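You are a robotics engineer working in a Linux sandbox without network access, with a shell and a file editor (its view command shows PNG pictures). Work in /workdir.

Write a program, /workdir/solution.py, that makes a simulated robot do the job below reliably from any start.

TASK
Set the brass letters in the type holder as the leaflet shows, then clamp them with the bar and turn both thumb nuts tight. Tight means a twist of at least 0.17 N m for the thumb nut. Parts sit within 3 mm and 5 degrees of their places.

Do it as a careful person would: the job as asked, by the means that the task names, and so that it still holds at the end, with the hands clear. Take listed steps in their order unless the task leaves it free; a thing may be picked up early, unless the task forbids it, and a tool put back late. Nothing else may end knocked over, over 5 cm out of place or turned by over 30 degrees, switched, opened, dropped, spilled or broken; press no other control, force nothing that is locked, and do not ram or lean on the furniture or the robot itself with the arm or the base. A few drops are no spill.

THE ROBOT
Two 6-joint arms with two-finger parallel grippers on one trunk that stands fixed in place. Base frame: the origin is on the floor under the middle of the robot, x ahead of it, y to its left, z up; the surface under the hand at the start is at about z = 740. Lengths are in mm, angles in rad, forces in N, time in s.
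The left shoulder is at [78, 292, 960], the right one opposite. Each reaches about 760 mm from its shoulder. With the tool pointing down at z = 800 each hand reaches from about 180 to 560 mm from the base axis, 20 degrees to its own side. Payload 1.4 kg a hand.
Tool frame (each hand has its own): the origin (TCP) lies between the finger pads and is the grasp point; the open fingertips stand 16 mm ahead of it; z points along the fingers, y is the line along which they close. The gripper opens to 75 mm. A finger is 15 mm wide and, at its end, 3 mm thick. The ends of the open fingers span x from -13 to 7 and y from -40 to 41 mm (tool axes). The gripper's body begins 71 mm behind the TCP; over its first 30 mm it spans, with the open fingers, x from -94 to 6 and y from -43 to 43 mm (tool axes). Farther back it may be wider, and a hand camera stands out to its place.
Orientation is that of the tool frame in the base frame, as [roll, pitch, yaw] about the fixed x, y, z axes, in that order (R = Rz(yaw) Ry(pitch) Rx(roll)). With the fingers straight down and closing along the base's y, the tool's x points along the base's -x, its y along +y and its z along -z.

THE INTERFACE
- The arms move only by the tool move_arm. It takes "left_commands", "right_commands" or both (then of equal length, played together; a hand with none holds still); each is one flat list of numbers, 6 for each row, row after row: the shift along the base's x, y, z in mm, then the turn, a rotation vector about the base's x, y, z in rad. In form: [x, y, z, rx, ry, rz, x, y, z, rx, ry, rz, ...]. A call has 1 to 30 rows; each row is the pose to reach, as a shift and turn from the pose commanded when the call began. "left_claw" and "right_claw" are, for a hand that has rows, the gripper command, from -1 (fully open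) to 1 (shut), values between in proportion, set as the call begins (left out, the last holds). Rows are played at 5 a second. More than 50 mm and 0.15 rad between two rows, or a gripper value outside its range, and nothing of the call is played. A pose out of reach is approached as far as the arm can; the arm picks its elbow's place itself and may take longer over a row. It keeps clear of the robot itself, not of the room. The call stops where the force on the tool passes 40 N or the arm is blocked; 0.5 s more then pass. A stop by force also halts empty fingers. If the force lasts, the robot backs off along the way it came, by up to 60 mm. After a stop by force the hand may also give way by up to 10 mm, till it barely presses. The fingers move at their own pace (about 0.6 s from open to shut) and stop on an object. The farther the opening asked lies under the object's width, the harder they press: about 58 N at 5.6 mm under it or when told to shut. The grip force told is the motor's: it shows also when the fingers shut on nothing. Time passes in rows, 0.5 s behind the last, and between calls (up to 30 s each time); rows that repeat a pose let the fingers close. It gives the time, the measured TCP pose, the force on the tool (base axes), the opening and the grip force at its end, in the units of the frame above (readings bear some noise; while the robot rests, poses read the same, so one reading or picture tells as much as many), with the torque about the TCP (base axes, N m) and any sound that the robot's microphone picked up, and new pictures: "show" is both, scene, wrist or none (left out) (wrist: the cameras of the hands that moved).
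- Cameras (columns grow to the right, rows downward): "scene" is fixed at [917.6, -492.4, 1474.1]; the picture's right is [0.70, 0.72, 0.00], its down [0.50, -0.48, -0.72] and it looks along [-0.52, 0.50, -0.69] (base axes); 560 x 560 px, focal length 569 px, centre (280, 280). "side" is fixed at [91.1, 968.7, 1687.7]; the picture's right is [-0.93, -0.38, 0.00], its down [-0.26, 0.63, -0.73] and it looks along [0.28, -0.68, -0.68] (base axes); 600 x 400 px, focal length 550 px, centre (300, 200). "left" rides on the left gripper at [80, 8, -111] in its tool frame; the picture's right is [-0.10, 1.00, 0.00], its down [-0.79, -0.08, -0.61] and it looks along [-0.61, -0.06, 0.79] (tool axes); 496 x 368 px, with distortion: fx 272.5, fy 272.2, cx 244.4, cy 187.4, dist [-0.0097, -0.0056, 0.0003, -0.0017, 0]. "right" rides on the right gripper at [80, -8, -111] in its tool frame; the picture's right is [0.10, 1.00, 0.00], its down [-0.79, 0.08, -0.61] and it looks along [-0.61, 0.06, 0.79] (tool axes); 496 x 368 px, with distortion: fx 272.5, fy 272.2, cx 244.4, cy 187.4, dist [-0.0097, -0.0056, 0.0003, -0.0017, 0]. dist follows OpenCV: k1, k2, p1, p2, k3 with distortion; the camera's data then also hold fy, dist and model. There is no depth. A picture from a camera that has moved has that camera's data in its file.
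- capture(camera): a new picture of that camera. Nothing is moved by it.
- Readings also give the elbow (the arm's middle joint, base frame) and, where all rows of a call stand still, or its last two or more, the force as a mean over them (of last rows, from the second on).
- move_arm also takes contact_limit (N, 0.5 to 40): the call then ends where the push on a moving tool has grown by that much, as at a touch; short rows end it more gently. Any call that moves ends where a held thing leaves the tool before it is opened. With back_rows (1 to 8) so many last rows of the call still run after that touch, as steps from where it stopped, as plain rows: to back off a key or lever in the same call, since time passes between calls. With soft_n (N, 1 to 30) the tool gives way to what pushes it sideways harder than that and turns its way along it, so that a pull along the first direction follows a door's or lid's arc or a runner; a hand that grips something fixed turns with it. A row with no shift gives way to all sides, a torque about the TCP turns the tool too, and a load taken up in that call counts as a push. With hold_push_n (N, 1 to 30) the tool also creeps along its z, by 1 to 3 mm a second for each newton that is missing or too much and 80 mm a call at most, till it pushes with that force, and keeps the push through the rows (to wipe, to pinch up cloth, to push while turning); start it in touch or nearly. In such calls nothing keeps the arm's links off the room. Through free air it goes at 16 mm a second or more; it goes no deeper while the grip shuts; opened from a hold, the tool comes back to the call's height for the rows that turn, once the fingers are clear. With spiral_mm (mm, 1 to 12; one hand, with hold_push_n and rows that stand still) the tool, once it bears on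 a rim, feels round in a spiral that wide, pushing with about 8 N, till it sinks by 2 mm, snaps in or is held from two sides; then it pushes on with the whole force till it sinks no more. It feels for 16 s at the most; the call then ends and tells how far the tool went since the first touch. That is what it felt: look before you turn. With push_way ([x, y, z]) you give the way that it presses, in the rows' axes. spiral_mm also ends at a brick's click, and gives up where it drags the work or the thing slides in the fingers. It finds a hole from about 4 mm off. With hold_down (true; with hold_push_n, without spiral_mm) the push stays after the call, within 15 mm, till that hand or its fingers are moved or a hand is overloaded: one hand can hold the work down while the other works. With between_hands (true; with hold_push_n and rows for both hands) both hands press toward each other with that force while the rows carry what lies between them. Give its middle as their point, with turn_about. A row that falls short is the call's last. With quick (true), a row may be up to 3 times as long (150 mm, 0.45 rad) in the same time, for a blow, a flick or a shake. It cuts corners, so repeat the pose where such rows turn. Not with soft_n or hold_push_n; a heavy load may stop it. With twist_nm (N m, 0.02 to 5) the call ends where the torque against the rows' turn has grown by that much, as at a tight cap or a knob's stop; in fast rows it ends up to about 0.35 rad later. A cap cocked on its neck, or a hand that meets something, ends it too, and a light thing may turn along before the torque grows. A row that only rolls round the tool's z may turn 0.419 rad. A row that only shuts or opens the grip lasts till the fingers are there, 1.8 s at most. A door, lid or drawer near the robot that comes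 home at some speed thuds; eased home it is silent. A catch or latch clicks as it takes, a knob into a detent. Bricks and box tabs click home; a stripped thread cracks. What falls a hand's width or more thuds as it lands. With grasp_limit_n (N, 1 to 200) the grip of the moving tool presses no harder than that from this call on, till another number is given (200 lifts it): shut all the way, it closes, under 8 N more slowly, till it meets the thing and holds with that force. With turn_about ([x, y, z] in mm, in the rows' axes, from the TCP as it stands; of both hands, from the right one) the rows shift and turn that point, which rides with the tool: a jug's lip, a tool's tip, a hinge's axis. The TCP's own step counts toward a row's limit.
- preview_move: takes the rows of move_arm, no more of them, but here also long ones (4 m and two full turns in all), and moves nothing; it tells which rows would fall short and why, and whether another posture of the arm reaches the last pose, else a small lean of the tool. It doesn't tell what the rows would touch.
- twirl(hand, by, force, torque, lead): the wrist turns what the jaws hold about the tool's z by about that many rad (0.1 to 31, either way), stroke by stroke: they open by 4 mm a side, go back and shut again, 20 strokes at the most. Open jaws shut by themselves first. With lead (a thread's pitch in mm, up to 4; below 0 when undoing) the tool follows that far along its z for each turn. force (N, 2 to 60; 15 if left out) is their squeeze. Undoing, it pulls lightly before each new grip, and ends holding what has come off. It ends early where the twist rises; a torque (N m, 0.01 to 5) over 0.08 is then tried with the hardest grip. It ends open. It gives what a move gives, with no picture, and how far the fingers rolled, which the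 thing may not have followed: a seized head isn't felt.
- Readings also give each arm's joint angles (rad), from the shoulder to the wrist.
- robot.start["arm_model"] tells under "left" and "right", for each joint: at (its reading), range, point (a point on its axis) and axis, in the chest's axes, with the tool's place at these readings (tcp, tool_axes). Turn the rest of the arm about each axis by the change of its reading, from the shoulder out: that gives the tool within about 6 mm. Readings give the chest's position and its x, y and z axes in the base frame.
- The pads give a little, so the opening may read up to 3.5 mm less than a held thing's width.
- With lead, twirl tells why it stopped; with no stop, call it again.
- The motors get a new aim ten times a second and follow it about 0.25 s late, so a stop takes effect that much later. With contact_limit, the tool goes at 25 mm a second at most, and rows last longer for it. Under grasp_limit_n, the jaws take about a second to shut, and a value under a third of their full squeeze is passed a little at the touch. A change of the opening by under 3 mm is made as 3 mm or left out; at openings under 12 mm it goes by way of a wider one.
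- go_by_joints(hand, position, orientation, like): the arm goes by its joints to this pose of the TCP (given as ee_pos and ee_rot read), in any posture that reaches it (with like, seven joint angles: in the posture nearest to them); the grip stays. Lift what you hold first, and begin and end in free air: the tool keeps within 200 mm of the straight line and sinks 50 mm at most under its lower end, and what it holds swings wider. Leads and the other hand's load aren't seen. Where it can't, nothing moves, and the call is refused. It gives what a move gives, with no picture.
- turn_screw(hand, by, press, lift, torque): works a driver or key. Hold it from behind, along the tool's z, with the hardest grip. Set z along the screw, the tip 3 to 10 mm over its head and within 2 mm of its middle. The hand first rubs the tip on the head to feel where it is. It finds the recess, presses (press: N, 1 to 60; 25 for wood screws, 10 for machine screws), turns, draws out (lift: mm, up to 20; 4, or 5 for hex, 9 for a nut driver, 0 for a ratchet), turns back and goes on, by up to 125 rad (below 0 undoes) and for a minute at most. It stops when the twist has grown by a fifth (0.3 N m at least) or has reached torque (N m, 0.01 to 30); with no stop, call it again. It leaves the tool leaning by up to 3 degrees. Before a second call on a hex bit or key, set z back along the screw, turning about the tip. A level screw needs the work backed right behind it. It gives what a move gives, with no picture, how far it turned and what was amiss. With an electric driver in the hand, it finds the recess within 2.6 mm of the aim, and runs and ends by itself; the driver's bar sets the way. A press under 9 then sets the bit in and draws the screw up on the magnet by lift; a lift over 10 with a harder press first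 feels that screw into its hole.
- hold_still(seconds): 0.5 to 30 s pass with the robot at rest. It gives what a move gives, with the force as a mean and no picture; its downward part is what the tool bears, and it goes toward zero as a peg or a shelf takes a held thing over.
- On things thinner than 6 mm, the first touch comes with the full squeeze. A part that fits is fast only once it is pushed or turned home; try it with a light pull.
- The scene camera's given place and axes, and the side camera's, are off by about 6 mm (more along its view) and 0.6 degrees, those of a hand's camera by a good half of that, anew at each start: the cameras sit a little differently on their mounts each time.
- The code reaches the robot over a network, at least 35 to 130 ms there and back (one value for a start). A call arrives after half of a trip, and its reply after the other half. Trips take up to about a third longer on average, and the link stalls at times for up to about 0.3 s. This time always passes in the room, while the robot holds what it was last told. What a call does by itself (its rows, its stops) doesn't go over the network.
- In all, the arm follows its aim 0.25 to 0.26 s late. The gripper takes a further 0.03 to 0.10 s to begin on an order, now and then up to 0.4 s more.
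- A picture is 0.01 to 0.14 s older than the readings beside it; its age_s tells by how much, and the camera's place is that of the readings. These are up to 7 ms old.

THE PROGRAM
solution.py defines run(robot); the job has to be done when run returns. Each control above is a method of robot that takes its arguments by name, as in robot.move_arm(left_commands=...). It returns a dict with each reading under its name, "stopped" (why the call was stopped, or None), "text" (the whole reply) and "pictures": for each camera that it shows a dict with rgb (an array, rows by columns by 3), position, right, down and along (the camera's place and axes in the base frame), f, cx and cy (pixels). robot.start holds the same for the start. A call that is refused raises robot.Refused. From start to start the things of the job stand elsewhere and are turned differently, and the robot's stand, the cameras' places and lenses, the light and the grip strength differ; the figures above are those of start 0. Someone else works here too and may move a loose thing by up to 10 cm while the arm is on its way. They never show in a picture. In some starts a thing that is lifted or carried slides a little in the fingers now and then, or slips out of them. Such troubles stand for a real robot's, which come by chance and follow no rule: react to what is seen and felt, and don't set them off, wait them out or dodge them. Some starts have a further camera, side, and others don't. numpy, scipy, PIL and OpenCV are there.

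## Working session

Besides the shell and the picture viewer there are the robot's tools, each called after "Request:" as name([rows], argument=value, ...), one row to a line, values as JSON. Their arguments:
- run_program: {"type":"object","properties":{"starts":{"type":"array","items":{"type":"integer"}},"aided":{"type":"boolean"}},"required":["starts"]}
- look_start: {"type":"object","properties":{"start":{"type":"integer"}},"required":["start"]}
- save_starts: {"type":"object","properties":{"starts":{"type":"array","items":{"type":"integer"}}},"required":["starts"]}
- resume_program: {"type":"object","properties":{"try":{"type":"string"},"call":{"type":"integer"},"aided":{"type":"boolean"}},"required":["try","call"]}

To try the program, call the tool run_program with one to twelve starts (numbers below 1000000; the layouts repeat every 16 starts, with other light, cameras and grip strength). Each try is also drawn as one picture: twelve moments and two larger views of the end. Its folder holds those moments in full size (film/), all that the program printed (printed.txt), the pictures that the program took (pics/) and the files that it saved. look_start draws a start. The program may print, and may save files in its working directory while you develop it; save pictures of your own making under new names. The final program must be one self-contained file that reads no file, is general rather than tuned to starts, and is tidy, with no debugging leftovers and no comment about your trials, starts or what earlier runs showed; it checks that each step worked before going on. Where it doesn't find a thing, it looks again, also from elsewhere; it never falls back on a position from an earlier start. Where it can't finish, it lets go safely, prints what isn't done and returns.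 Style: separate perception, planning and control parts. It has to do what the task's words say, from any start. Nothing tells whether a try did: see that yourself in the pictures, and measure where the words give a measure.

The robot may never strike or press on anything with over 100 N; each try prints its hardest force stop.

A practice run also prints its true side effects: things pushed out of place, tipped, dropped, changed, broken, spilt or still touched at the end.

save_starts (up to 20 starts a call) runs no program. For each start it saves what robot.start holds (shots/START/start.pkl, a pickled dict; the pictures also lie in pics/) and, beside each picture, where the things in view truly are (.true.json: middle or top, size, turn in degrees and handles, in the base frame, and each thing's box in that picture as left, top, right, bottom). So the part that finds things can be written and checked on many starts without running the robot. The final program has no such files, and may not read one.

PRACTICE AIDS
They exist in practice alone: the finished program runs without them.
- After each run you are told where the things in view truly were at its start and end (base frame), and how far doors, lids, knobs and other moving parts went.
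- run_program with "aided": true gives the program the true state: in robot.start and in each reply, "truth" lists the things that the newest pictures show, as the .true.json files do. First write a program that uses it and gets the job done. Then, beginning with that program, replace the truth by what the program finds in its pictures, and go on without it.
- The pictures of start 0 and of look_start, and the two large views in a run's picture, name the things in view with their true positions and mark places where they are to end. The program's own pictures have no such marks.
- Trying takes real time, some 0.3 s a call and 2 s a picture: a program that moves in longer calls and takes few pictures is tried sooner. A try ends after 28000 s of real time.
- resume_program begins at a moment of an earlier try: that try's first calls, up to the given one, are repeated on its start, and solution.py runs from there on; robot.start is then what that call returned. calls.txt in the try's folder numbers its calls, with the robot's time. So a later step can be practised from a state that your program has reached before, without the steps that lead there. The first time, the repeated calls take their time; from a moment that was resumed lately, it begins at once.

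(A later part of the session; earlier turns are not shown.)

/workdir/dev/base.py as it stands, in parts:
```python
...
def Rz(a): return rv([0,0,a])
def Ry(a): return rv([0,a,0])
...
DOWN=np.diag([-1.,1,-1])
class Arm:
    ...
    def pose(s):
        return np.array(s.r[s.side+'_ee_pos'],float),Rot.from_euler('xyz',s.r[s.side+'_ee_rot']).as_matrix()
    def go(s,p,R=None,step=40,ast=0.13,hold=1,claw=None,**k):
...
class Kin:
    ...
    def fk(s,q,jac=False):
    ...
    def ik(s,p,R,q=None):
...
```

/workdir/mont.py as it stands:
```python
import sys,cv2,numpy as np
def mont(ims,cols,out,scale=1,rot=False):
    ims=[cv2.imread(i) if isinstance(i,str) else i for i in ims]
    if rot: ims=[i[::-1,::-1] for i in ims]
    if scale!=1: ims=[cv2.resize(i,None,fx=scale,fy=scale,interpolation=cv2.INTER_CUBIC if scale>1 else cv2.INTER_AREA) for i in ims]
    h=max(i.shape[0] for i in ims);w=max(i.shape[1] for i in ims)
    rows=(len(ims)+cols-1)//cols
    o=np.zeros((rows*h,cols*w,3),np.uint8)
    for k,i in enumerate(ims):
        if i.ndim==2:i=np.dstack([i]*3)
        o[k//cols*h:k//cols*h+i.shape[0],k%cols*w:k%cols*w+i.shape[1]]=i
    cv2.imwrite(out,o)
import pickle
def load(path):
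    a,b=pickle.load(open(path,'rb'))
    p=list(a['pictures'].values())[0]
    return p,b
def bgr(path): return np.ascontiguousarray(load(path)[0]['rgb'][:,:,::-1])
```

Request:
run_program(starts=[3,4,5,6])

```text
start 3: the program ran to its end; ended at 181 s after 73 calls; force stops 0; side effects: none; picture: runs/006_start3/film.png
truly, at the start (base frame, mm): type holder middle [380.0, -5.0, 758.0], turned -90.0 degrees; letter o block middle [421.0, 327.0, 763.0], turned 94.0 degrees; letter r block middle [398.0, 227.0, 763.0], turned 38.0 degrees; letter r block middle [256.0, -435.0, 755.0], turned 105.0 degrees; letter a block middle [279.0, 332.0, 763.0], turned -130.0 degrees; letter v block middle [190.0, -242.0, 755.0], turned -13.0 degrees; letter e block middle [542.0, 258.0, 755.0], turned 81.0 degrees; letter l block middle [209.0, 233.0, 763.0], turned -2.0 degrees; letter a block middle [301.0, 267.0, 763.0], turned -64.0 degrees; letter t block middle [192.0, -292.0, 755.0], turned -87.0 degrees; letter e block middle [371.0, 362.0, 763.0], turned 26.0 degrees; letter l block middle [282.0, 217.0, 763.0], turned -89.0 degrees; letter i block middle [307.0, 130.0, 750.0], turned 4.0 degrees; letter e block middle [448.0, 260.0, 763.0], turned 102.0 degrees; letter r block middle [382.0, -220.0, 763.0], turned -90.0 degrees; clamp bar middle [350.0, -370.0, 760.0], turned 0.0 degrees
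truly, at the end (base frame, mm): type holder middle [380.0, -5.0, 758.0], turned -90.0 degrees; letter o block middle [421.0, 327.0, 763.0], turned 94.0 degrees; letter r block middle [398.0, 227.0, 763.0], turned 38.0 degrees; letter r block middle [256.0, -435.0, 755.0], turned 105.0 degrees; letter a block middle [279.0, 332.0, 763.0], turned -130.0 degrees; letter v block middle [190.0, -242.0, 755.0], turned -13.0 degrees; letter e block middle [542.0, 258.0, 755.0], turned 81.0 degrees; letter l block middle [209.0, 233.0, 763.0], turned -2.0 degrees; letter a block middle [301.0, 267.0, 763.0], turned -64.0 degrees; letter t block middle [192.0, -292.0, 755.0], turned -87.0 degrees; letter e block middle [371.0, 362.0, 763.0], turned 26.0 degrees; letter l block middle [282.0, 217.0, 763.0], turned -89.0 degrees; letter i block middle [307.0, 130.0, 750.0], turned 4.0 degrees; letter e block middle [448.0, 260.0, 763.0], turned 102.0 degrees; letter r block middle [382.0, -220.0, 763.0], turned -90.0 degrees; clamp bar middle [350.0, -370.0, 760.0], turned 0.0 degrees
real 1798808815.6853473 99.6075222492218

start 4: the program ran to its end; ended at 180 s after 73 calls; force stops 0; side effects: none; picture: runs/006_start4/film.png
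truly, at the start (base frame, mm): type holder middle [530.0, -5.0, 758.0], turned -90.0 degrees; letter o block middle [544.0, 435.0, 750.0], turned 157.0 degrees; letter r block middle [597.0, 263.0, 763.0], turned -131.0 degrees; letter r block middle [597.0, -220.0, 763.0], turned -90.0 degrees; letter a block middle [597.0, 311.0, 763.0], turned 134.0 degrees; letter v block middle [402.0, -220.0, 763.0], turned -90.0 degrees; letter e block middle [535.0, 257.0, 763.0], turned 37.0 degrees; letter l block middle [439.0, 254.0, 763.0], turned 87.0 degrees; letter a block middle [480.0, 279.0, 763.0], turned -44.0 degrees; letter t block middle [467.0, -220.0, 763.0], turned -90.0 degrees; letter e block middle [560.0, 357.0, 763.0], turned 11.0 degrees; letter l block middle [327.0, 202.0, 755.0], turned 43.0 degrees; letter i block middle [419.0, 140.0, 750.0], turned 173.0 degrees; letter e block middle [367.0, 296.0, 763.0], turned -165.0 degrees; letter r block middle [548.0, -459.0, 755.0], turned -126.0 degrees; clamp bar middle [500.0, -370.0, 760.0], turned 0.0 degrees
truly, at the end (base frame, mm): type holder middle [530.0, -5.0, 758.0], turned -90.0 degrees; letter o block middle [544.0, 435.0, 750.0], turned 157.0 degrees; letter r block middle [597.0, 263.0, 763.0], turned -131.0 degrees; letter r block middle [597.0, -220.0, 763.0], turned -90.0 degrees; letter a block middle [597.0, 311.0, 763.0], turned 134.0 degrees; letter v block middle [402.0, -220.0, 763.0], turned -90.0 degrees; letter e block middle [535.0, 257.0, 763.0], turned 37.0 degrees; letter l block middle [439.0, 254.0, 763.0], turned 87.0 degrees; letter a block middle [480.0, 279.0, 763.0], turned -44.0 degrees; letter t block middle [467.0, -220.0, 763.0], turned -90.0 degrees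; letter e block middle [560.0, 357.0, 763.0], turned 11.0 degrees; letter l block middle [327.0, 202.0, 755.0], turned 43.0 degrees; letter i block middle [419.0, 140.0, 750.0], turned 173.0 degrees; letter e block middle [367.0, 296.0, 763.0], turned -165.0 degrees; letter r block middle [548.0, -459.0, 755.0], turned -126.0 degrees; clamp bar middle [500.0, -370.0, 760.0], turned 0.0 degrees
real 1798808815.7072108 98.24444103240967

start 5: the program ran to its end; ended at 180 s after 73 calls; force stops 0; side effects: none; picture: runs/006_start5/film.png
truly, at the start (base frame, mm): type holder middle [480.0, -105.0, 758.0], turned -90.0 degrees; letter o block middle [353.0, 250.0, 763.0], turned -90.0 degrees; letter r block middle [353.0, 120.0, 763.0], turned -90.0 degrees; letter r block middle [547.0, -320.0, 763.0], turned -90.0 degrees; letter a block middle [423.0, 234.0, 763.0], turned 98.0 degrees; letter v block middle [458.0, -539.0, 755.0], turned 65.0 degrees; letter e block middle [534.0, 109.0, 763.0], turned 65.0 degrees; letter l block middle [523.0, 190.0, 763.0], turned -144.0 degrees; letter a block middle [586.0, 170.0, 763.0], turned 93.0 degrees; letter t block middle [282.0, -400.0, 755.0], turned 120.0 degrees; letter e block middle [416.0, 45.0, 750.0], turned 166.0 degrees; letter l block middle [308.0, 184.0, 763.0], turned -169.0 degrees; letter i block middle [413.0, 292.0, 763.0], turned -128.0 degrees; letter e block middle [424.0, 127.0, 763.0], turned 60.0 degrees; letter r block middle [482.0, -320.0, 763.0], turned -90.0 degrees; clamp bar middle [450.0, -470.0, 760.0], turned 0.0 degrees
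truly, at the end (base frame, mm): type holder middle [480.0, -105.0, 758.0], turned -90.0 degrees; letter o block middle [353.0, 250.0, 763.0], turned -90.0 degrees; letter r block middle [353.0, 120.0, 763.0], turned -90.0 degrees; letter r block middle [547.0, -320.0, 763.0], turned -90.0 degrees; letter a block middle [423.0, 234.0, 763.0], turned 98.0 degrees; letter v block middle [458.0, -539.0, 755.0], turned 65.0 degrees; letter e block middle [534.0, 109.0, 763.0], turned 65.0 degrees; letter l block middle [523.0, 190.0, 763.0], turned -144.0 degrees; letter a block middle [586.0, 170.0, 763.0], turned 93.0 degrees; letter t block middle [282.0, -400.0, 755.0], turned 120.0 degrees; letter e block middle [416.0, 45.0, 750.0], turned 166.0 degrees; letter l block middle [308.0, 184.0, 763.0], turned -169.0 degrees; letter i block middle [413.0, 292.0, 763.0], turned -128.0 degrees; letter e block middle [424.0, 127.0, 763.0], turned 60.0 degrees; letter r block middle [482.0, -320.0, 763.0], turned -90.0 degrees; clamp bar middle [450.0, -470.0, 760.0], turned 0.0 degrees
real 1798808815.7965353 100.00398588180542

start 6: the program ran to its end; ended at 179 s after 73 calls; force stops 0; side effects: none; picture: runs/006_start6/film.png
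truly, at the start (base frame, mm): type holder middle [530.0, -5.0, 758.0], turned -90.0 degrees; letter o block middle [485.0, 331.0, 763.0], turned -26.0 degrees; letter r block middle [355.0, 285.0, 763.0], turned -117.0 degrees; letter r block middle [597.0, -220.0, 763.0], turned -90.0 degrees; letter a block middle [431.0, 427.0, 750.0], turned 19.0 degrees; letter v block middle [330.0, -303.0, 755.0], turned -62.0 degrees; letter e block middle [512.0, 271.0, 763.0], turned 90.0 degrees; letter l block middle [464.0, 259.0, 763.0], turned 73.0 degrees; letter a block middle [403.0, 231.0, 763.0], turned 20.0 degrees; letter t block middle [616.0, -445.0, 755.0], turned 61.0 degrees; letter e block middle [616.0, 329.0, 763.0], turned 106.0 degrees; letter l block middle [354.0, 240.0, 763.0], turned 134.0 degrees; letter i block middle [411.0, 169.0, 763.0], turned 68.0 degrees; letter e block middle [593.0, 247.0, 763.0], turned 99.0 degrees; letter r block middle [416.0, -443.0, 755.0], turned -172.0 degrees; clamp bar middle [500.0, -370.0, 760.0], turned 0.0 degrees
truly, at the end (base frame, mm): type holder middle [530.0, -5.0, 758.0], turned -90.0 degrees; letter o block middle [485.0, 331.0, 763.0], turned -26.0 degrees; letter r block middle [355.0, 285.0, 763.0], turned -117.0 degrees; letter r block middle [597.0, -220.0, 763.0], turned -90.0 degrees; letter a block middle [431.0, 427.0, 750.0], turned 19.0 degrees; letter v block middle [330.0, -303.0, 755.0], turned -62.0 degrees; letter e block middle [512.0, 271.0, 763.0], turned 90.0 degrees; letter l block middle [464.0, 259.0, 763.0], turned 73.0 degrees; letter a block middle [403.0, 231.0, 763.0], turned 20.0 degrees; letter t block middle [616.0, -445.0, 755.0], turned 61.0 degrees; letter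 e block middle [616.0, 329.0, 763.0], turned 106.0 degrees; letter l block middle [354.0, 240.0, 763.0], turned 134.0 degrees; letter i block middle [411.0, 169.0, 763.0], turned 68.0 degrees; letter e block middle [593.0, 247.0, 763.0], turned 99.0 degrees; letter r block middle [416.0, -443.0, 755.0], turned -172.0 degrees; clamp bar middle [500.0, -370.0, 760.0], turned 0.0 degrees
real 1798808815.71718 96.58572340011597
```

```bash
cd /workdir; cat > t2.py <<'E'
import sys;sys.path.insert(0,'dev')
from base import *
np.set_printoptions(precision=2,suppress=True,linewidth=160,formatter={'float':lambda x:'%5.2f'%x})
for m in range(4):
  for st in (3,4,5,6):
    log=pickle.load(open(f'runs/006_start{st}/log.pkl','rb'))
    e=np.degrees([l[3]-l[2][-1] for l in log if l[0]==f'dith{m}']);d=np.array([l[4] for l in log if l[0]==f'dith{m}'])
    print(m,st,'mean',e.mean(0),'sd',e.std(0),'xyz',d.mean(0),d.std(0))
sg=np.array([1,1,-1,1,1,1])
for st in (3,4):
    log=pickle.load(open(f'runs/006_start{st}/log.pkl','rb'))
    P=[l for l in log if l[0].startswith('pulse')]
    for i in range(0,len(P),2):
        print(st,P[i][0],P[i][6],*[np.degrees(l[3]-l[1])*sg*l[6]['s'] for l in P[i:i+2]])
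E
python3 t2.py
```

```text
0 3 mean [ 0.02  0.20 -0.09  0.20  0.22  0.03] sd [ 0.11  0.21  0.21  0.29  0.19  0.26] xyz [-0.35 -0.72 -1.12] [ 1.43  0.71  1.61]
0 4 mean [-0.08  0.25 -0.19  0.23  0.12 -0.10] sd [ 0.15  0.24  0.09  0.27  0.15  0.27] xyz [ 0.32 -0.91 -0.95] [ 1.37  0.96  1.55]
0 5 mean [ 0.03  0.26 -0.19  0.21  0.16  0.01] sd [ 0.13  0.24  0.17  0.23  0.16  0.23] xyz [-0.05 -0.28 -1.00] [ 1.53  1.21  1.60]
0 6 mean [-0.06  0.25 -0.06  0.12  0.17 -0.10] sd [ 0.11  0.14  0.19  0.11  0.18  0.31] xyz [ 0.07 -1.10 -1.49] [ 1.06  0.82  1.09]
1 3 mean [ 0.03  0.33  0.05  0.12  0.12 -0.02] sd [ 0.13  0.54  0.24  0.31  0.30  0.23] xyz [-0.94 -0.75 -2.46] [ 0.38  1.73  4.26]
1 4 mean [ 0.06  0.31 -0.03  0.22  0.12 -0.06] sd [ 0.23  0.40  0.27  0.26  0.17  0.28] xyz [-0.98 -0.52 -2.05] [ 0.62  2.41  3.64]
1 5 mean [ 0.11  0.34  0.05  0.12  0.15  0.01] sd [ 0.15  0.36  0.26  0.22  0.29  0.27] xyz [-1.23 -0.30 -2.60] [ 0.83  2.25  3.52]
1 6 mean [ 0.03  0.32  0.09  0.05  0.13 -0.13] sd [ 0.19  0.43  0.24  0.19  0.24  0.19] xyz [-0.81 -0.77 -2.55] [ 0.63  1.87  3.64]
2 3 mean [ 0.06  0.21  0.21 -0.04  0.03  0.00] sd [ 0.03  0.10  0.15  0.10  0.04  0.10] xyz [-1.40 -0.45 -2.26] [ 0.40  0.34  0.79]
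2 4 mean [-0.04  0.16  0.08  0.14  0.13 -0.10] sd [ 0.05  0.07  0.11  0.08  0.07  0.06] xyz [-0.75 -1.25 -1.44] [ 0.45  0.37  0.34]
2 5 mean [ 0.03  0.17  0.05  0.13 -0.03  0.01] sd [ 0.05  0.04  0.07  0.04  0.03  0.03] xyz [-1.17 -0.31 -1.39] [ 0.25  0.48  0.43]
2 6 mean [ 0.02  0.15  0.22 -0.00  0.17 -0.09] sd [ 0.04  0.08  0.10  0.09  0.07  0.09] xyz [-1.12 -1.16 -1.99] [ 0.60  0.43  0.23]
3 3 mean [ 0.06  0.45  0.17  0.05  0.05  0.02] sd [ 0.11  0.21  0.11  0.10  0.14  0.22] xyz [-1.82 -0.74 -3.77] [ 1.26  0.70  1.71]
3 4 mean [ 0.05  0.47  0.04  0.07  0.11 -0.09] sd [ 0.17  0.12  0.07  0.15  0.05  0.21] xyz [-1.06 -0.67 -3.37] [ 0.77  0.98  0.93]
3 5 mean [ 0.13  0.50  0.02  0.02  0.06  0.05] sd [ 0.12  0.18  0.19  0.10  0.10  0.13] xyz [-1.31  0.13 -3.39] [ 0.97  0.88  1.90]
3 6 mean [ 0.01  0.50  0.07 -0.06  0.12 -0.05] sd [ 0.16  0.16  0.17  0.15  0.15  0.12] xyz [-0.66 -0.74 -3.56] [ 0.85  0.62  0.98]
3 pulse1 {'a': 1.0, 's': 1} [-0.03  0.00 -0.07 -0.07 -0.01 -0.03] [-0.01 -0.00 -0.03 -0.02 -0.00 -0.01]
3 pulse1 {'a': 1.0, 's': -1} [-0.07  0.00 -0.02 -0.01 -0.02 -0.07] [ 0.05  0.01  0.02 -0.00  0.01  0.05]
3 pulse1 {'a': 1.25, 's': 1} [ 0.05  0.02  0.00 -0.02  0.01  0.05] [ 0.00  0.06  0.10  0.14  0.06 -0.02]
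3 pulse1 {'a': 1.25, 's': -1} [ 0.03  0.03  0.12  0.02  0.11  0.04] [-0.01  0.01  0.04  0.03 -0.00 -0.01]
3 pulse1 {'a': 1.5, 's': 1} [-0.01  0.03  0.03  0.09  0.07  0.02] [ 0.02  0.00 -0.05  0.12  0.06  0.05]
3 pulse1 {'a': 1.5, 's': -1} [ 0.02 -0.03 -0.10 -0.14  0.12  0.09] [-0.05  0.05  0.11  0.11  0.02 -0.06]
3 pulse1 {'a': 1.75, 's': 1} [ 0.09  0.36  0.34  0.41  0.17  0.06] [ 0.11  0.16  0.23  0.43  0.07  0.10]
3 pulse1 {'a': 1.75, 's': -1} [ 0.02  0.02  0.31  0.18  0.08  0.04] [ 0.06  0.05  0.42  0.22  0.03 -0.03]
3 pulse1 {'a': 2.0, 's': 1} [ 0.04  0.25  0.16  0.33  0.09  0.09] [ 0.00  0.45  0.28  0.44  0.10  0.13]
3 pulse1 {'a': 2.0, 's': -1} [ 0.04  0.10  0.76  0.59  0.12  0.05] [ 0.02 -0.06  0.45  0.24  0.13  0.12]
3 pulse1 {'a': 2.5, 's': 1} [ 0.16  0.95  0.79  0.60  0.42  0.27] [ 0.02  0.85  0.64  0.47  0.44  0.33]
3 pulse1 {'a': 2.5, 's': -1} [ 0.01  0.25  0.68  0.38  0.31  0.23] [-0.03  0.28  0.76  0.49  0.11  0.14]
3 pulse2 {'a': 1.0, 's': 1} [ 0.03  0.05 -0.03  0.16 -0.08 -0.12] [-0.09  0.04  0.04  0.13  0.01  0.01]
3 pulse2 {'a': 1.0, 's': -1} [ 0.03 -0.00  0.31  0.04  0.12  0.07] [ 0.04  0.03  0.30  0.23  0.06  0.04]
3 pulse2 {'a': 1.25, 's': 1} [ 0.11  0.10  0.07  0.31  0.09  0.06] [-0.04  0.06  0.02  0.14  0.04 -0.00]
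3 pulse2 {'a': 1.25, 's': -1} [ 0.11  0.09  0.24  0.18  0.18  0.11] [ 0.05 -0.04  0.24 -0.04  0.08  0.04]
3 pulse2 {'a': 1.5, 's': 1} [ 0.12  0.50  0.48  0.65  0.22  0.04] [ 0.01  0.23 -0.02  0.36  0.10  0.00]
3 pulse2 {'a': 1.5, 's': -1} [ 0.03  0.00  0.26  0.01  0.27  0.34] [ 0.08  0.06  0.55  0.22  0.34  0.17]
3 pulse2 {'a': 1.75, 's': 1} [-0.04  0.87  0.74  0.85  0.27  0.04] [ 0.16  0.56  0.44  0.61  0.52  0.38]
3 pulse2 {'a': 1.75, 's': -1} [ 0.04  0.46  0.79  0.41  0.38  0.32] [ 0.02  0.12  0.48  0.19  0.26  0.15]
3 pulse2 {'a': 2.0, 's': 1} [ 0.12  1.25  0.83  0.74  0.55  0.66] [ 0.14  1.36  0.87  0.73  0.58  0.40]
3 pulse2 {'a': 2.0, 's': -1} [ 0.10  0.69  1.04  0.67  0.53  0.49] [ 0.06  0.65  1.13  0.72  0.43  0.51]
3 pulse2 {'a': 2.5, 's': 1} [ 0.20  1.54  1.07  0.97  0.83  0.70] [ 0.29  1.47  1.08  1.00  0.94  0.65]
3 pulse2 {'a': 2.5, 's': -1} [ 0.13  1.27  1.23  0.67  0.61  0.64] [ 0.20  1.18  0.92  0.65  0.79  0.86]
4 pulse1 {'a': 1.0, 's': 1} [-0.05  0.07  0.09  0.11  0.08  0.05] [-0.01 -0.05 -0.09 -0.04 -0.00 -0.01]
4 pulse1 {'a': 1.0, 's': -1} [ 0.08  0.08  0.11  0.12  0.06  0.00] [ 0.10 -0.10 -0.11 -0.17  0.04  0.01]
4 pulse1 {'a': 1.25, 's': 1} [-0.04 -0.04 -0.07  0.02  0.02 -0.04] [ 0.04  0.04  0.08  0.13  0.07  0.02]
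4 pulse1 {'a': 1.25, 's': -1} [ 0.08  0.04  0.06  0.05  0.18  0.07] [-0.03 -0.00 -0.00  0.00 -0.01 -0.03]
4 pulse1 {'a': 1.5, 's': 1} [ 0.04  0.07 -0.02  0.14  0.08 -0.00] [ 0.03  0.06 -0.05  0.09 -0.00 -0.00]
4 pulse1 {'a': 1.5, 's': -1} [-0.03 -0.03  0.05 -0.04 -0.03  0.10] [ 0.07 -0.00  0.26  0.19  0.12  0.08]
4 pulse1 {'a': 1.75, 's': 1} [ 0.05  0.31  0.18  0.27  0.12 -0.02] [ 0.06  0.23 -0.01  0.13  0.17 -0.00]
4 pulse1 {'a': 1.75, 's': -1} [ 0.02 -0.05  0.08 -0.06  0.09  0.22] [ 0.13  0.02  0.18  0.03  0.23  0.14]
4 pulse1 {'a': 2.0, 's': 1} [ 0.14  0.41  0.27  0.37  0.27  0.00] [ 0.01  0.37  0.13  0.25  0.18 -0.01]
4 pulse1 {'a': 2.0, 's': -1} [ 0.05  0.20  0.54  0.29  0.30  0.16] [ 0.08  0.01  0.31  0.18  0.19  0.21]
4 pulse1 {'a': 2.5, 's': 1} [ 0.04  0.82  0.43  0.43  0.44  0.14] [ 0.10  0.85  0.51  0.49  0.51  0.15]
4 pulse1 {'a': 2.5, 's': -1} [-0.04  0.41  0.75  0.33  0.34  0.24] [ 0.03  0.46  0.90  0.55  0.36  0.29]
4 pulse2 {'a': 1.0, 's': 1} [-0.05  0.14  0.05  0.23  0.04 -0.09] [-0.07  0.19  0.10  0.28 -0.05 -0.07]
4 pulse2 {'a': 1.0, 's': -1} [ 0.04 -0.07  0.38  0.18  0.01 -0.03] [-0.05  0.14  0.29  0.20  0.03  0.00]
4 pulse2 {'a': 1.25, 's': 1} [ 0.02  0.28  0.12  0.34  0.06  0.01] [-0.04  0.42  0.25  0.40  0.17  0.00]
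4 pulse2 {'a': 1.25, 's': -1} [ 0.05 -0.01  0.21  0.07  0.03 -0.05] [-0.06  0.15  0.30  0.17 -0.04  0.05]
4 pulse2 {'a': 1.5, 's': 1} [ 0.02  0.75  0.39  0.46  0.30  0.15] [-0.01  0.77  0.39  0.50  0.22  0.01]
4 pulse2 {'a': 1.5, 's': -1} [-0.01  0.23  0.73  0.42  0.24  0.12] [ 0.04  0.20  0.61  0.29  0.28  0.40]
4 pulse2 {'a': 1.75, 's': 1} [ 0.09  0.92  0.63  0.71  0.46  0.11] [ 0.15  0.89  0.55  0.62  0.51  0.19]
4 pulse2 {'a': 1.75, 's': -1} [ 0.07  0.47  0.76  0.35  0.40  0.47] [-0.02  0.50  0.93  0.53  0.34  0.38]
4 pulse2 {'a': 2.0, 's': 1} [-0.12  1.22  0.92  0.98  0.56  0.08] [ 0.04  1.23  0.78  0.81  0.65  0.25]
4 pulse2 {'a': 2.0, 's': -1} [ 0.07  0.91  1.27  0.85  0.54  0.62] [ 0.06  0.88  0.90  0.49  0.47  0.55]
4 pulse2 {'a': 2.5, 's': 1} [ 0.08  1.63  0.90  0.90  0.89  0.57] [ 0.06  1.54  0.71  1.07  1.08  0.64]
4 pulse2 {'a': 2.5, 's': -1} [ 0.16  1.25  0.92  0.65  0.78  0.83] [ 0.02  1.30  1.45  0.94  0.39  0.56]
```

```bash
cd /workdir; cat > t3.py <<'E'
import sys;sys.path.insert(0,'dev')
from base import *
from mont import mont
def proj(p,X):
    d=np.array(X)-p['position'];z=d@p['along']
    return np.stack([p['cx']+p['f']*(d@p['right'])/z,p['cy']+p['f']*(d@p['down'])/z],-1)
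out=[]
for st,cam,side in [(1,'scene','right'),(10,'scene','left'),(14,'scene','left'),(6,'scene','left'),(7,'scene','left'),(8,'scene','right')]:
    s=pickle.load(open(f'shots/{st}/start.pkl','rb'));p=s['pictures'][cam]
    t=np.array(s[side+'_ee_pos']);R=Rot.from_euler('xyz',s[side+'_ee_rot']).as_matrix()
    im=cv2.resize(np.ascontiguousarray(p['rgb'][:,:,::-1]),None,fx=2.4,fy=2.4,interpolation=cv2.INTER_CUBIC)
    im=(255*(im/255.)**0.6).astype(np.uint8)
    pts=np.array([[0,0,0],[80,0,-111],[-3,39,16],[-3,-39,16],[-94,43,-71],[-94,-43,-71],[6,43,-71],[6,-43,-71],[80,0,-170],[120,0,-170]])
    uv=proj(p,t+pts@R.T)*2.4
    for k,u in enumerate(uv):cv2.circle(im,tuple(int(x) for x in u),3,[(0,0,255),(0,255,0),(255,0,0),(255,0,0)][k] if k<4 else (0,255,255) if k<8 else (255,0,255),-1)
    c=proj(p,t+R@[0,0,-100])*2.4
    im=cv2.copyMakeBorder(im,300,300,300,300,0)
    out.append(im[int(c[1])+100:int(c[1])+500,int(c[0])+80:int(c[0])+520])
mont(out,3,'pics/m.png')
E
python3 t3.py
```

```text
(no output)
```

View /workdir/pics/m.png

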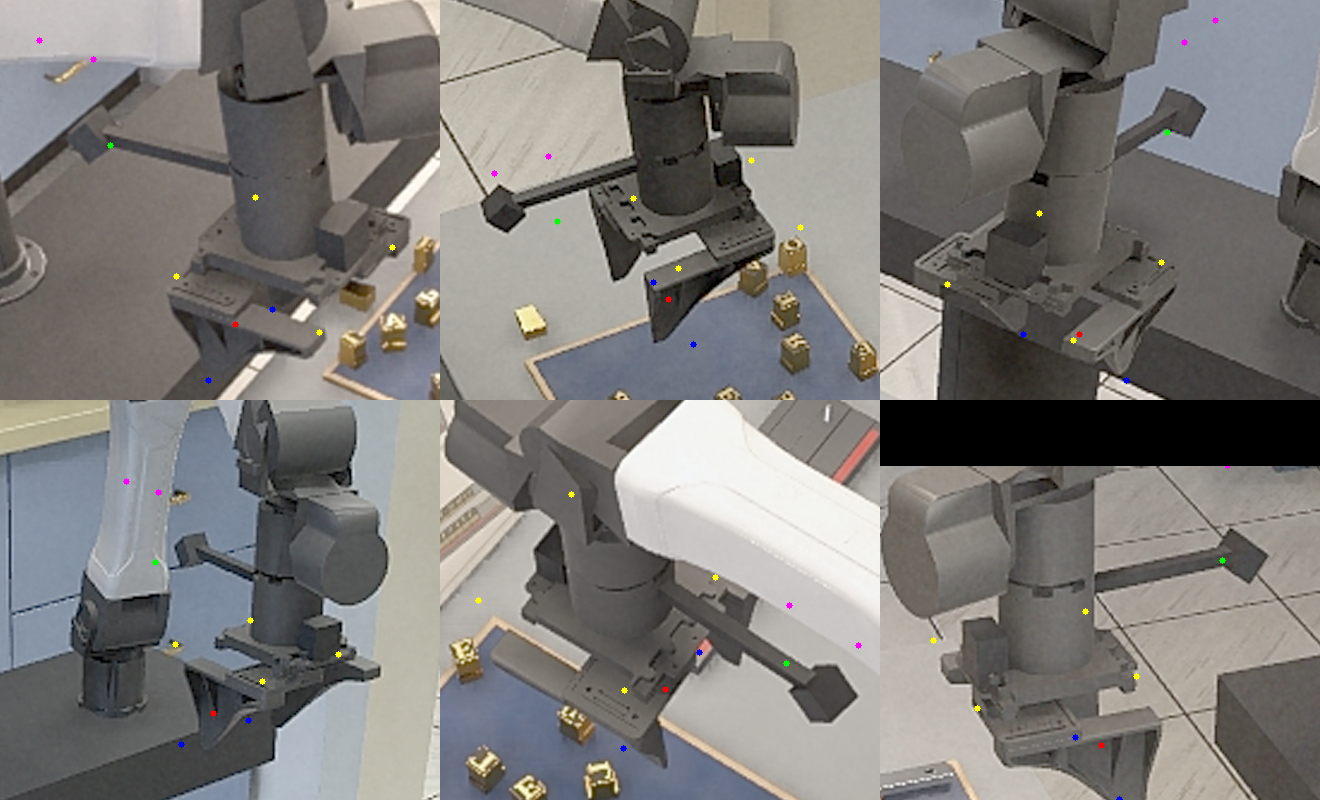

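```bash
cd /workdir; cat > t3.py <<'E'
import sys;sys.path.insert(0,'dev')
from base import *
from mont import mont
np.set_printoptions(precision=2,suppress=True,linewidth=160)
out=[]
for st in range(16):
    s=pickle.load(open(f'shots/{st}/start.pkl','rb'))
    for side in ('left','right'):
        p=s['pictures'][side]
        t=np.array(s[side+'_ee_pos']);R=Rot.from_euler('xyz',s[side+'_ee_rot']).as_matrix()
        if side=='left' or st<3:print(st,side,R.T@(p['position']-t),R.T@p['along'],R.T@p['right'],p['f'],p['cx'],p['cy'],p['dist'],p['rgb'].shape, p.get('model'))
    out.append(np.ascontiguousarray(s['pictures']['left']['rgb'][:,:,::-1]))
mont(out,4,'pics/m.png',0.75,True)
E
python3 t3.py
```

```text
0 left [  81.47    7.1  -111.54] [-0.61 -0.06  0.79] [-0.1  1.   0. ] 272.5 244.4 187.4 [-0.01 -0.01  0.   -0.    0.  ] (368, 496, 3) radial
0 right [  80.68   -7.43 -111.86] [-0.61  0.06  0.79] [ 0.1  1.  -0. ] 272.5 244.4 187.4 [-0.01 -0.01  0.   -0.    0.  ] (368, 496, 3) radial
1 left [  80.85    8.88 -111.49] [-0.61 -0.06  0.79] [-0.1  1.   0. ] 272.5 244.4 187.4 [-0.01 -0.01  0.   -0.    0.  ] (368, 496, 3) radial
1 right [  79.95   -7.16 -111.78] [-0.61  0.06  0.79] [0.1 1.  0. ] 272.5 244.4 187.4 [-0.01 -0.01  0.   -0.    0.  ] (368, 496, 3) radial
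2 left [  82.38    8.49 -111.33] [-0.61 -0.06  0.79] [-0.1  1.   0. ] 272.5 244.4 187.4 [-0.01 -0.01  0.   -0.    0.  ] (368, 496, 3) radial
2 right [  80.61   -7.27 -112.73] [-0.61  0.06  0.79] [ 0.1  1.  -0. ] 272.5 244.4 187.4 [-0.01 -0.01  0.   -0.    0.  ] (368, 496, 3) radial
3 left [  80.98    6.34 -111.38] [-0.61 -0.06  0.79] [-0.1  1.   0. ] 272.5 244.4 187.4 [-0.01 -0.01  0.   -0.    0.  ] (368, 496, 3) radial
4 left [  79.56    6.66 -111.66] [-0.61 -0.06  0.79] [-0.1  1.  -0. ] 272.5 244.4 187.4 [-0.01 -0.01  0.   -0.    0.  ] (368, 496, 3) radial
5 left [  79.35    8.89 -111.42] [-0.61 -0.06  0.79] [-0.1  1.  -0. ] 272.5 244.4 187.4 [-0.01 -0.01  0.   -0.    0.  ] (368, 496, 3) radial
6 left [  81.84    6.49 -111.4 ] [-0.61 -0.06  0.79] [-0.1  1.  -0. ] 272.5 244.4 187.4 [-0.01 -0.01  0.   -0.    0.  ] (368, 496, 3) radial
7 left [  79.23    8.56 -111.19] [-0.61 -0.06  0.79] [-0.1  1.  -0. ] 272.5 244.4 187.4 [-0.01 -0.01  0.   -0.    0.  ] (368, 496, 3) radial
8 left [  79.51    9.63 -110.97] [-0.61 -0.06  0.79] [-0.1  1.  -0. ] 272.5 244.4 187.4 [-0.01 -0.01  0.   -0.    0.  ] (368, 496, 3) radial
9 left [  79.04    8.24 -111.22] [-0.61 -0.06  0.79] [-0.1  1.   0. ] 272.5 244.4 187.4 [-0.01 -0.01  0.   -0.    0.  ] (368, 496, 3) radial
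10 left [  78.87    6.74 -111.17] [-0.61 -0.06  0.79] [-0.1  1.  -0. ] 272.5 244.4 187.4 [-0.01 -0.01  0.   -0.    0.  ] (368, 496, 3) radial
11 left [  80.44    6.74 -111.32] [-0.61 -0.06  0.79] [-0.1   0.99 -0.  ] 272.5 244.4 187.4 [-0.01 -0.01  0.   -0.    0.  ] (368, 496, 3) radial
12 left [  81.03    6.82 -111.13] [-0.61 -0.06  0.79] [-0.1  1.  -0. ] 272.5 244.4 187.4 [-0.01 -0.01  0.   -0.    0.  ] (368, 496, 3) radial
13 left [  78.48    7.95 -111.46] [-0.61 -0.06  0.79] [-0.1  1.  -0. ] 272.5 244.4 187.4 [-0.01 -0.01  0.   -0.    0.  ] (368, 496, 3) radial
14 left [  79.89    6.03 -111.35] [-0.61 -0.06  0.79] [-0.1  1.  -0. ] 272.5 244.4 187.4 [-0.01 -0.01  0.   -0.    0.  ] (368, 496, 3) radial
15 left [  82.76    6.35 -109.82] [-0.61 -0.06  0.79] [-0.1  1.   0. ] 272.5 244.4 187.4 [-0.01 -0.01  0.   -0.    0.  ] (368, 496, 3) radial
```

View /workdir/pics/m.png

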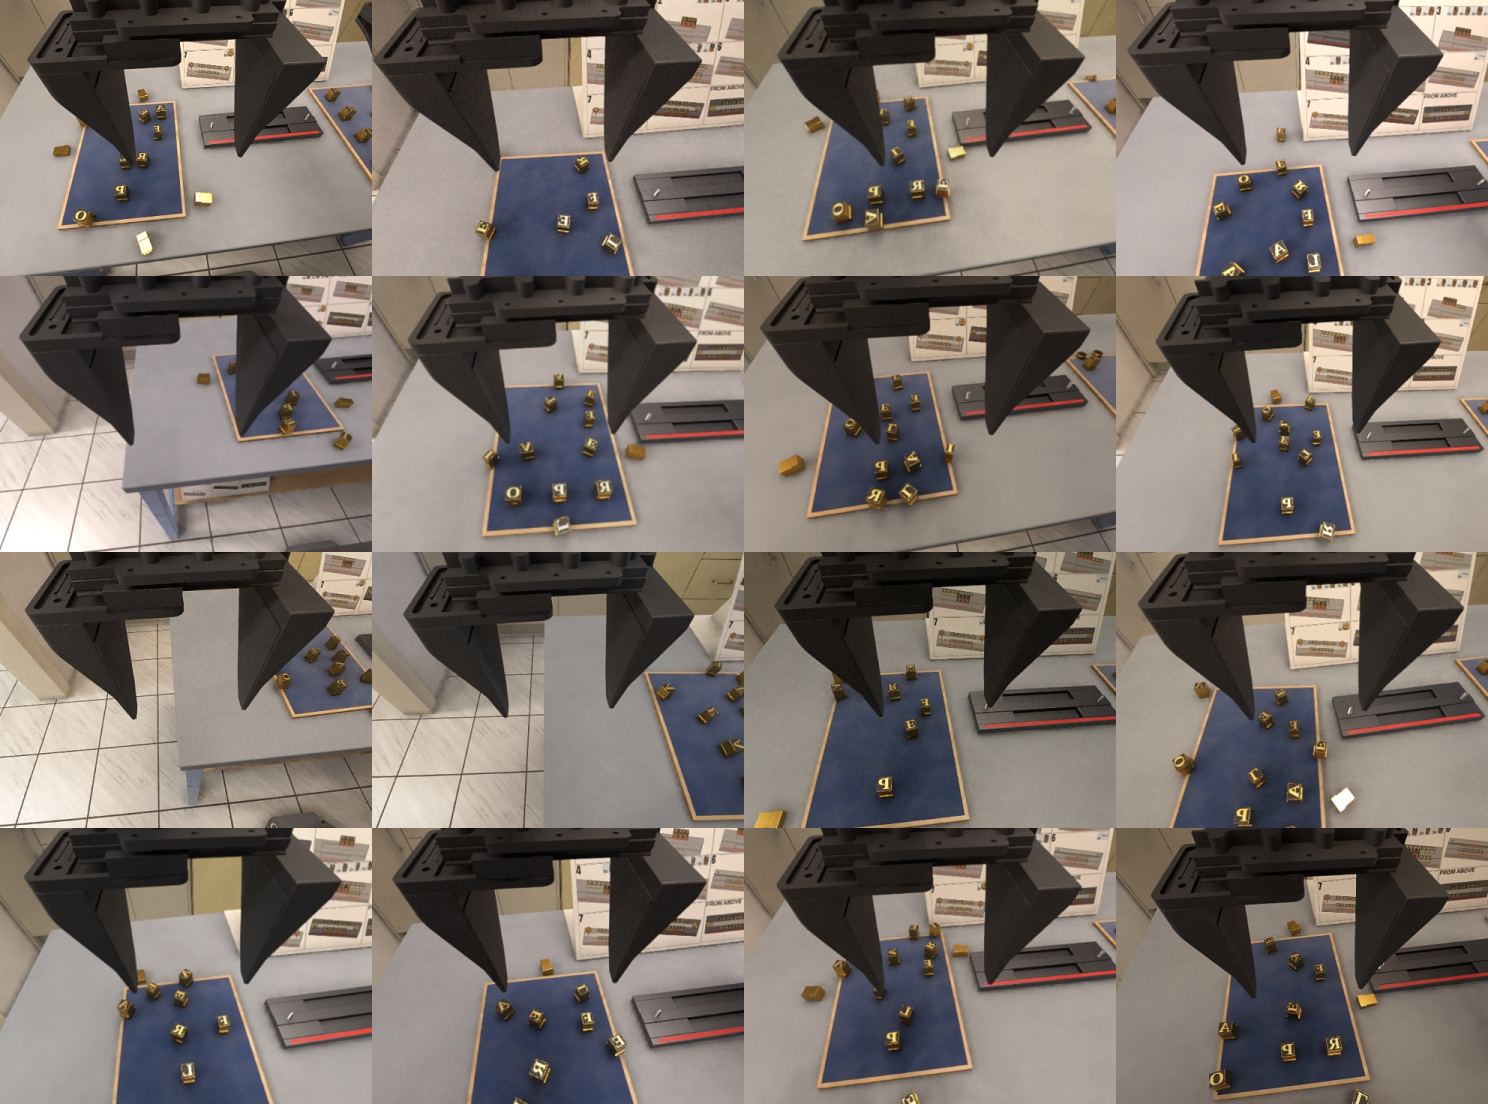

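```bash
cd /workdir; cat > solution.py <<'E'
import sys; sys.path.insert(0,'/workdir/dev')
from base import *
import time
def run(robot):
    t00=time.time()
    tr={t['name']:t for t in robot.start['truth']}
    H=np.array(tr['type holder']['centre']);H[2]=740
    T=lambda pit,yaw=0:Rz(np.radians(yaw))@Ry(-np.radians(pit))@DOWN
    arms={s:Arm(robot,s) for s in('left','right')}
    arms['left'].go([260,380,950],DOWN);arms['right'].go([260,-380,950],DOWN)
    pts=np.array([[0,40,16],[0,-40,16],[-94,60,-71],[-94,-60,-71],[100,0,-105],[75,0,-95],[-130,0,-170],[-130,0,-230]])
    rng=np.random.default_rng(1)
    data=[]
    for side,A in arms.items():
        K=Kin(robot.start,side);sg=1 if side=='left' else -1
        def qm():
            p,R=A.pose();return K.ik(p,R,np.array(A.r[side+'_joint angles'])[K.k])[0]
        def safe(p,R):
            w=p+pts@R.T
            return w[:,2].min()>800 and not np.any((w[:,0]>H[0]+150+0.583*(w[:,2]-746)-35)&(abs(w[:,1]-H[1]+35)<250))
        n=0
        while n<36:
            if n<20: aim=H+[rng.uniform(-20,20),rng.uniform(-70,70),15]
            else: aim=H+[-30+rng.uniform(-120,120),(290 if sg>0 else -290)+rng.uniform(-90,90),8]
            R=T(rng.uniform(-10,38),-sg*rng.uniform(-30,105) if n<20 else rng.uniform(-100,100))
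            d=R@np.array([-np.sin(.42),0,np.cos(.42)])
            p=aim-d*rng.uniform(160,290)-R@[80,0,-111]
            q0=qm()
            q,e=K.ik(p,R,q0)
            if e>1 or not safe(p,R) or np.min(np.minimum(q-K.lim[:,0],K.lim[:,1]-q))<0.1 or q[2]<0.4:continue
            m=int(np.ceil(abs(q-q0).max()/0.08))+1
            path=[K.fk(q0+(q-q0)*t) for t in np.linspace(0,1,m)[1:]]
            if not all(safe(*x) for x in path) or m>29:continue
            dith=n%2
            if dith:
                F=np.radians([.35,1.25,-1.0,.95,.85,.7])
            rows=[np.r_[a-A.p,Rot.from_matrix(B@A.R.T).as_rotvec()] for a,B in path]
            try:
                A.r=robot.move_arm(**{side+'_commands':[float(x) for r in rows+rows[-1:] for x in r]})
            except robot.Refused as e:
                continue
            A.p,A.R=path[-1]
            if A.r['stopped'] or 'out of reach' in A.r['text']:
                print(A.r['text'][-600:]);A.p,A.R=A.pose()
            elif dith:
                seq=[K.fk(q+F*a*(-1)**(k//2)) for k,a in enumerate(np.linspace(1.6,0.6,20))]+[K.fk(q)]
                rows=[np.r_[a-A.p,Rot.from_matrix(B@A.R.T).as_rotvec()] for a,B in seq]
                A.r=robot.move_arm(**{side+'_commands':[float(x) for r in rows for x in r]})
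            A.r=robot.hold_still(seconds=1)
            r=robot.capture(camera=side)
            data.append(dict(side=side,pic=r['pictures'][side],r={k:v for k,v in A.r.items() if k not in('pictures','truth')},qc=q,q0=q0,dith=dith))
            n+=1
        A.go(A.p+[0,0,60]);A.go([260,380*sg,950],DOWN)
    pickle.dump((robot.start,data),open('data.pkl','wb'))
    print('real',time.time()-t00)
E
```

```text
(no output)
```

Request:
run_program(starts=[1,10,4], aided=true)

```text
start 1: the program ran to its end; ended at 561 s after 258 calls; force stops 0; side effects: none; picture: runs/007_start1/film.png
truly, at the start (base frame, mm): type holder middle [380.0, -55.0, 758.0], turned -90.0 degrees; letter o block middle [264.0, 304.0, 763.0], turned 100.0 degrees; letter r block middle [449.0, 175.0, 763.0], turned -152.0 degrees; letter r block middle [447.0, -270.0, 763.0], turned -90.0 degrees; letter a block middle [496.0, 355.0, 755.0], turned 179.0 degrees; letter v block middle [252.0, -270.0, 763.0], turned -90.0 degrees; letter e block middle [173.0, 232.0, 749.0], turned -37.0 degrees; letter l block middle [309.0, 152.0, 763.0], turned 141.0 degrees; letter a block middle [235.0, 191.0, 763.0], turned 39.0 degrees; letter t block middle [181.0, -336.0, 755.0], turned -50.0 degrees; letter e block middle [343.0, 341.0, 763.0], turned 161.0 degrees; letter l block middle [214.0, 155.0, 763.0], turned -99.0 degrees; letter i block middle [208.0, 300.0, 763.0], turned 179.0 degrees; letter e block middle [344.0, 219.0, 763.0], turned -101.0 degrees; letter r block middle [382.0, -270.0, 763.0], turned -90.0 degrees; clamp bar middle [350.0, -420.0, 760.0], turned 0.0 degrees
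truly, at the end (base frame, mm): type holder middle [380.0, -55.0, 758.0], turned -90.0 degrees; letter o block middle [264.0, 304.0, 763.0], turned 100.0 degrees; letter r block middle [449.0, 175.0, 763.0], turned -152.0 degrees; letter r block middle [447.0, -270.0, 763.0], turned -90.0 degrees; letter a block middle [496.0, 355.0, 755.0], turned 179.0 degrees; letter v block middle [252.0, -270.0, 763.0], turned -90.0 degrees; letter e block middle [173.0, 232.0, 749.0], turned -37.0 degrees; letter l block middle [309.0, 152.0, 763.0], turned 141.0 degrees; letter a block middle [235.0, 191.0, 763.0], turned 39.0 degrees; letter t block middle [181.0, -336.0, 755.0], turned -50.0 degrees; letter e block middle [343.0, 341.0, 763.0], turned 161.0 degrees; letter l block middle [214.0, 155.0, 763.0], turned -99.0 degrees; letter i block middle [208.0, 300.0, 763.0], turned 179.0 degrees; letter e block middle [344.0, 219.0, 763.0], turned -101.0 degrees; letter r block middle [382.0, -270.0, 763.0], turned -90.0 degrees; clamp bar middle [350.0, -420.0, 760.0], turned 0.0 degrees
real 363.8791251182556

start 10: the program ran to its end; ended at 548 s after 259 calls; force stops 0; side effects: none; picture: runs/007_start10/film.png
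truly, at the start (base frame, mm): type holder middle [430.0, -105.0, 758.0], turned -90.0 degrees; letter o block middle [530.0, 291.0, 763.0], turned 7.0 degrees; letter r block middle [475.0, 177.0, 763.0], turned 99.0 degrees; letter r block middle [497.0, -320.0, 763.0], turned -90.0 degrees; letter a block middle [484.0, 283.0, 763.0], turned -156.0 degrees; letter v block middle [302.0, -320.0, 763.0], turned -90.0 degrees; letter e block middle [527.0, 143.0, 763.0], turned 3.0 degrees; letter l block middle [231.0, 108.0, 755.0], turned 84.0 degrees; letter a block middle [242.0, 190.0, 755.0], turned 59.0 degrees; letter t block middle [367.0, -320.0, 763.0], turned -90.0 degrees; letter e block middle [492.0, 230.0, 763.0], turned -84.0 degrees; letter l block middle [228.0, 149.0, 755.0], turned 104.0 degrees; letter i block middle [279.0, 334.0, 746.0], turned 12.0 degrees; letter e block middle [393.0, 146.0, 763.0], turned 104.0 degrees; letter r block middle [487.0, -544.0, 755.0], turned -127.0 degrees; clamp bar middle [400.0, -470.0, 760.0], turned 0.0 degrees
truly, at the end (base frame, mm): type holder middle [430.0, -105.0, 758.0], turned -90.0 degrees; letter o block middle [530.0, 291.0, 763.0], turned 7.0 degrees; letter r block middle [475.0, 177.0, 763.0], turned 99.0 degrees; letter r block middle [497.0, -320.0, 763.0], turned -90.0 degrees; letter a block middle [484.0, 283.0, 763.0], turned -156.0 degrees; letter v block middle [302.0, -320.0, 763.0], turned -90.0 degrees; letter e block middle [527.0, 143.0, 763.0], turned 3.0 degrees; letter l block middle [231.0, 108.0, 755.0], turned 84.0 degrees; letter a block middle [242.0, 190.0, 755.0], turned 59.0 degrees; letter t block middle [367.0, -320.0, 763.0], turned -90.0 degrees; letter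 e block middle [492.0, 230.0, 763.0], turned -84.0 degrees; letter l block middle [228.0, 149.0, 755.0], turned 104.0 degrees; letter i block middle [279.0, 334.0, 746.0], turned 12.0 degrees; letter e block middle [393.0, 146.0, 763.0], turned 104.0 degrees; letter r block middle [487.0, -544.0, 755.0], turned -127.0 degrees; clamp bar middle [400.0, -470.0, 760.0], turned 0.0 degrees
real 359.2250030040741

start 4: the program ran to its end; ended at 534 s after 259 calls; force stops 0; side effects: none; picture: runs/007_start4/film.png
truly, at the start (base frame, mm): type holder middle [530.0, -5.0, 758.0], turned -90.0 degrees; letter o block middle [544.0, 435.0, 750.0], turned 157.0 degrees; letter r block middle [597.0, 263.0, 763.0], turned -131.0 degrees; letter r block middle [597.0, -220.0, 763.0], turned -90.0 degrees; letter a block middle [597.0, 311.0, 763.0], turned 134.0 degrees; letter v block middle [402.0, -220.0, 763.0], turned -90.0 degrees; letter e block middle [535.0, 257.0, 763.0], turned 37.0 degrees; letter l block middle [439.0, 254.0, 763.0], turned 87.0 degrees; letter a block middle [480.0, 279.0, 763.0], turned -44.0 degrees; letter t block middle [467.0, -220.0, 763.0], turned -90.0 degrees; letter e block middle [560.0, 357.0, 763.0], turned 11.0 degrees; letter l block middle [327.0, 202.0, 755.0], turned 43.0 degrees; letter i block middle [419.0, 140.0, 750.0], turned 173.0 degrees; letter e block middle [367.0, 296.0, 763.0], turned -165.0 degrees; letter r block middle [548.0, -459.0, 755.0], turned -126.0 degrees; clamp bar middle [500.0, -370.0, 760.0], turned 0.0 degrees
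truly, at the end (base frame, mm): type holder middle [530.0, -5.0, 758.0], turned -90.0 degrees; letter o block middle [544.0, 435.0, 750.0], turned 157.0 degrees; letter r block middle [597.0, 263.0, 763.0], turned -131.0 degrees; letter r block middle [597.0, -220.0, 763.0], turned -90.0 degrees; letter a block middle [597.0, 311.0, 763.0], turned 134.0 degrees; letter v block middle [402.0, -220.0, 763.0], turned -90.0 degrees; letter e block middle [535.0, 257.0, 763.0], turned 37.0 degrees; letter l block middle [439.0, 254.0, 763.0], turned 87.0 degrees; letter a block middle [480.0, 279.0, 763.0], turned -44.0 degrees; letter t block middle [467.0, -220.0, 763.0], turned -90.0 degrees; letter e block middle [560.0, 357.0, 763.0], turned 11.0 degrees; letter l block middle [327.0, 202.0, 755.0], turned 43.0 degrees; letter i block middle [419.0, 140.0, 750.0], turned 173.0 degrees; letter e block middle [367.0, 296.0, 763.0], turned -165.0 degrees; letter r block middle [548.0, -459.0, 755.0], turned -126.0 degrees; clamp bar middle [500.0, -370.0, 760.0], turned 0.0 degrees
real 355.7813048362732
```

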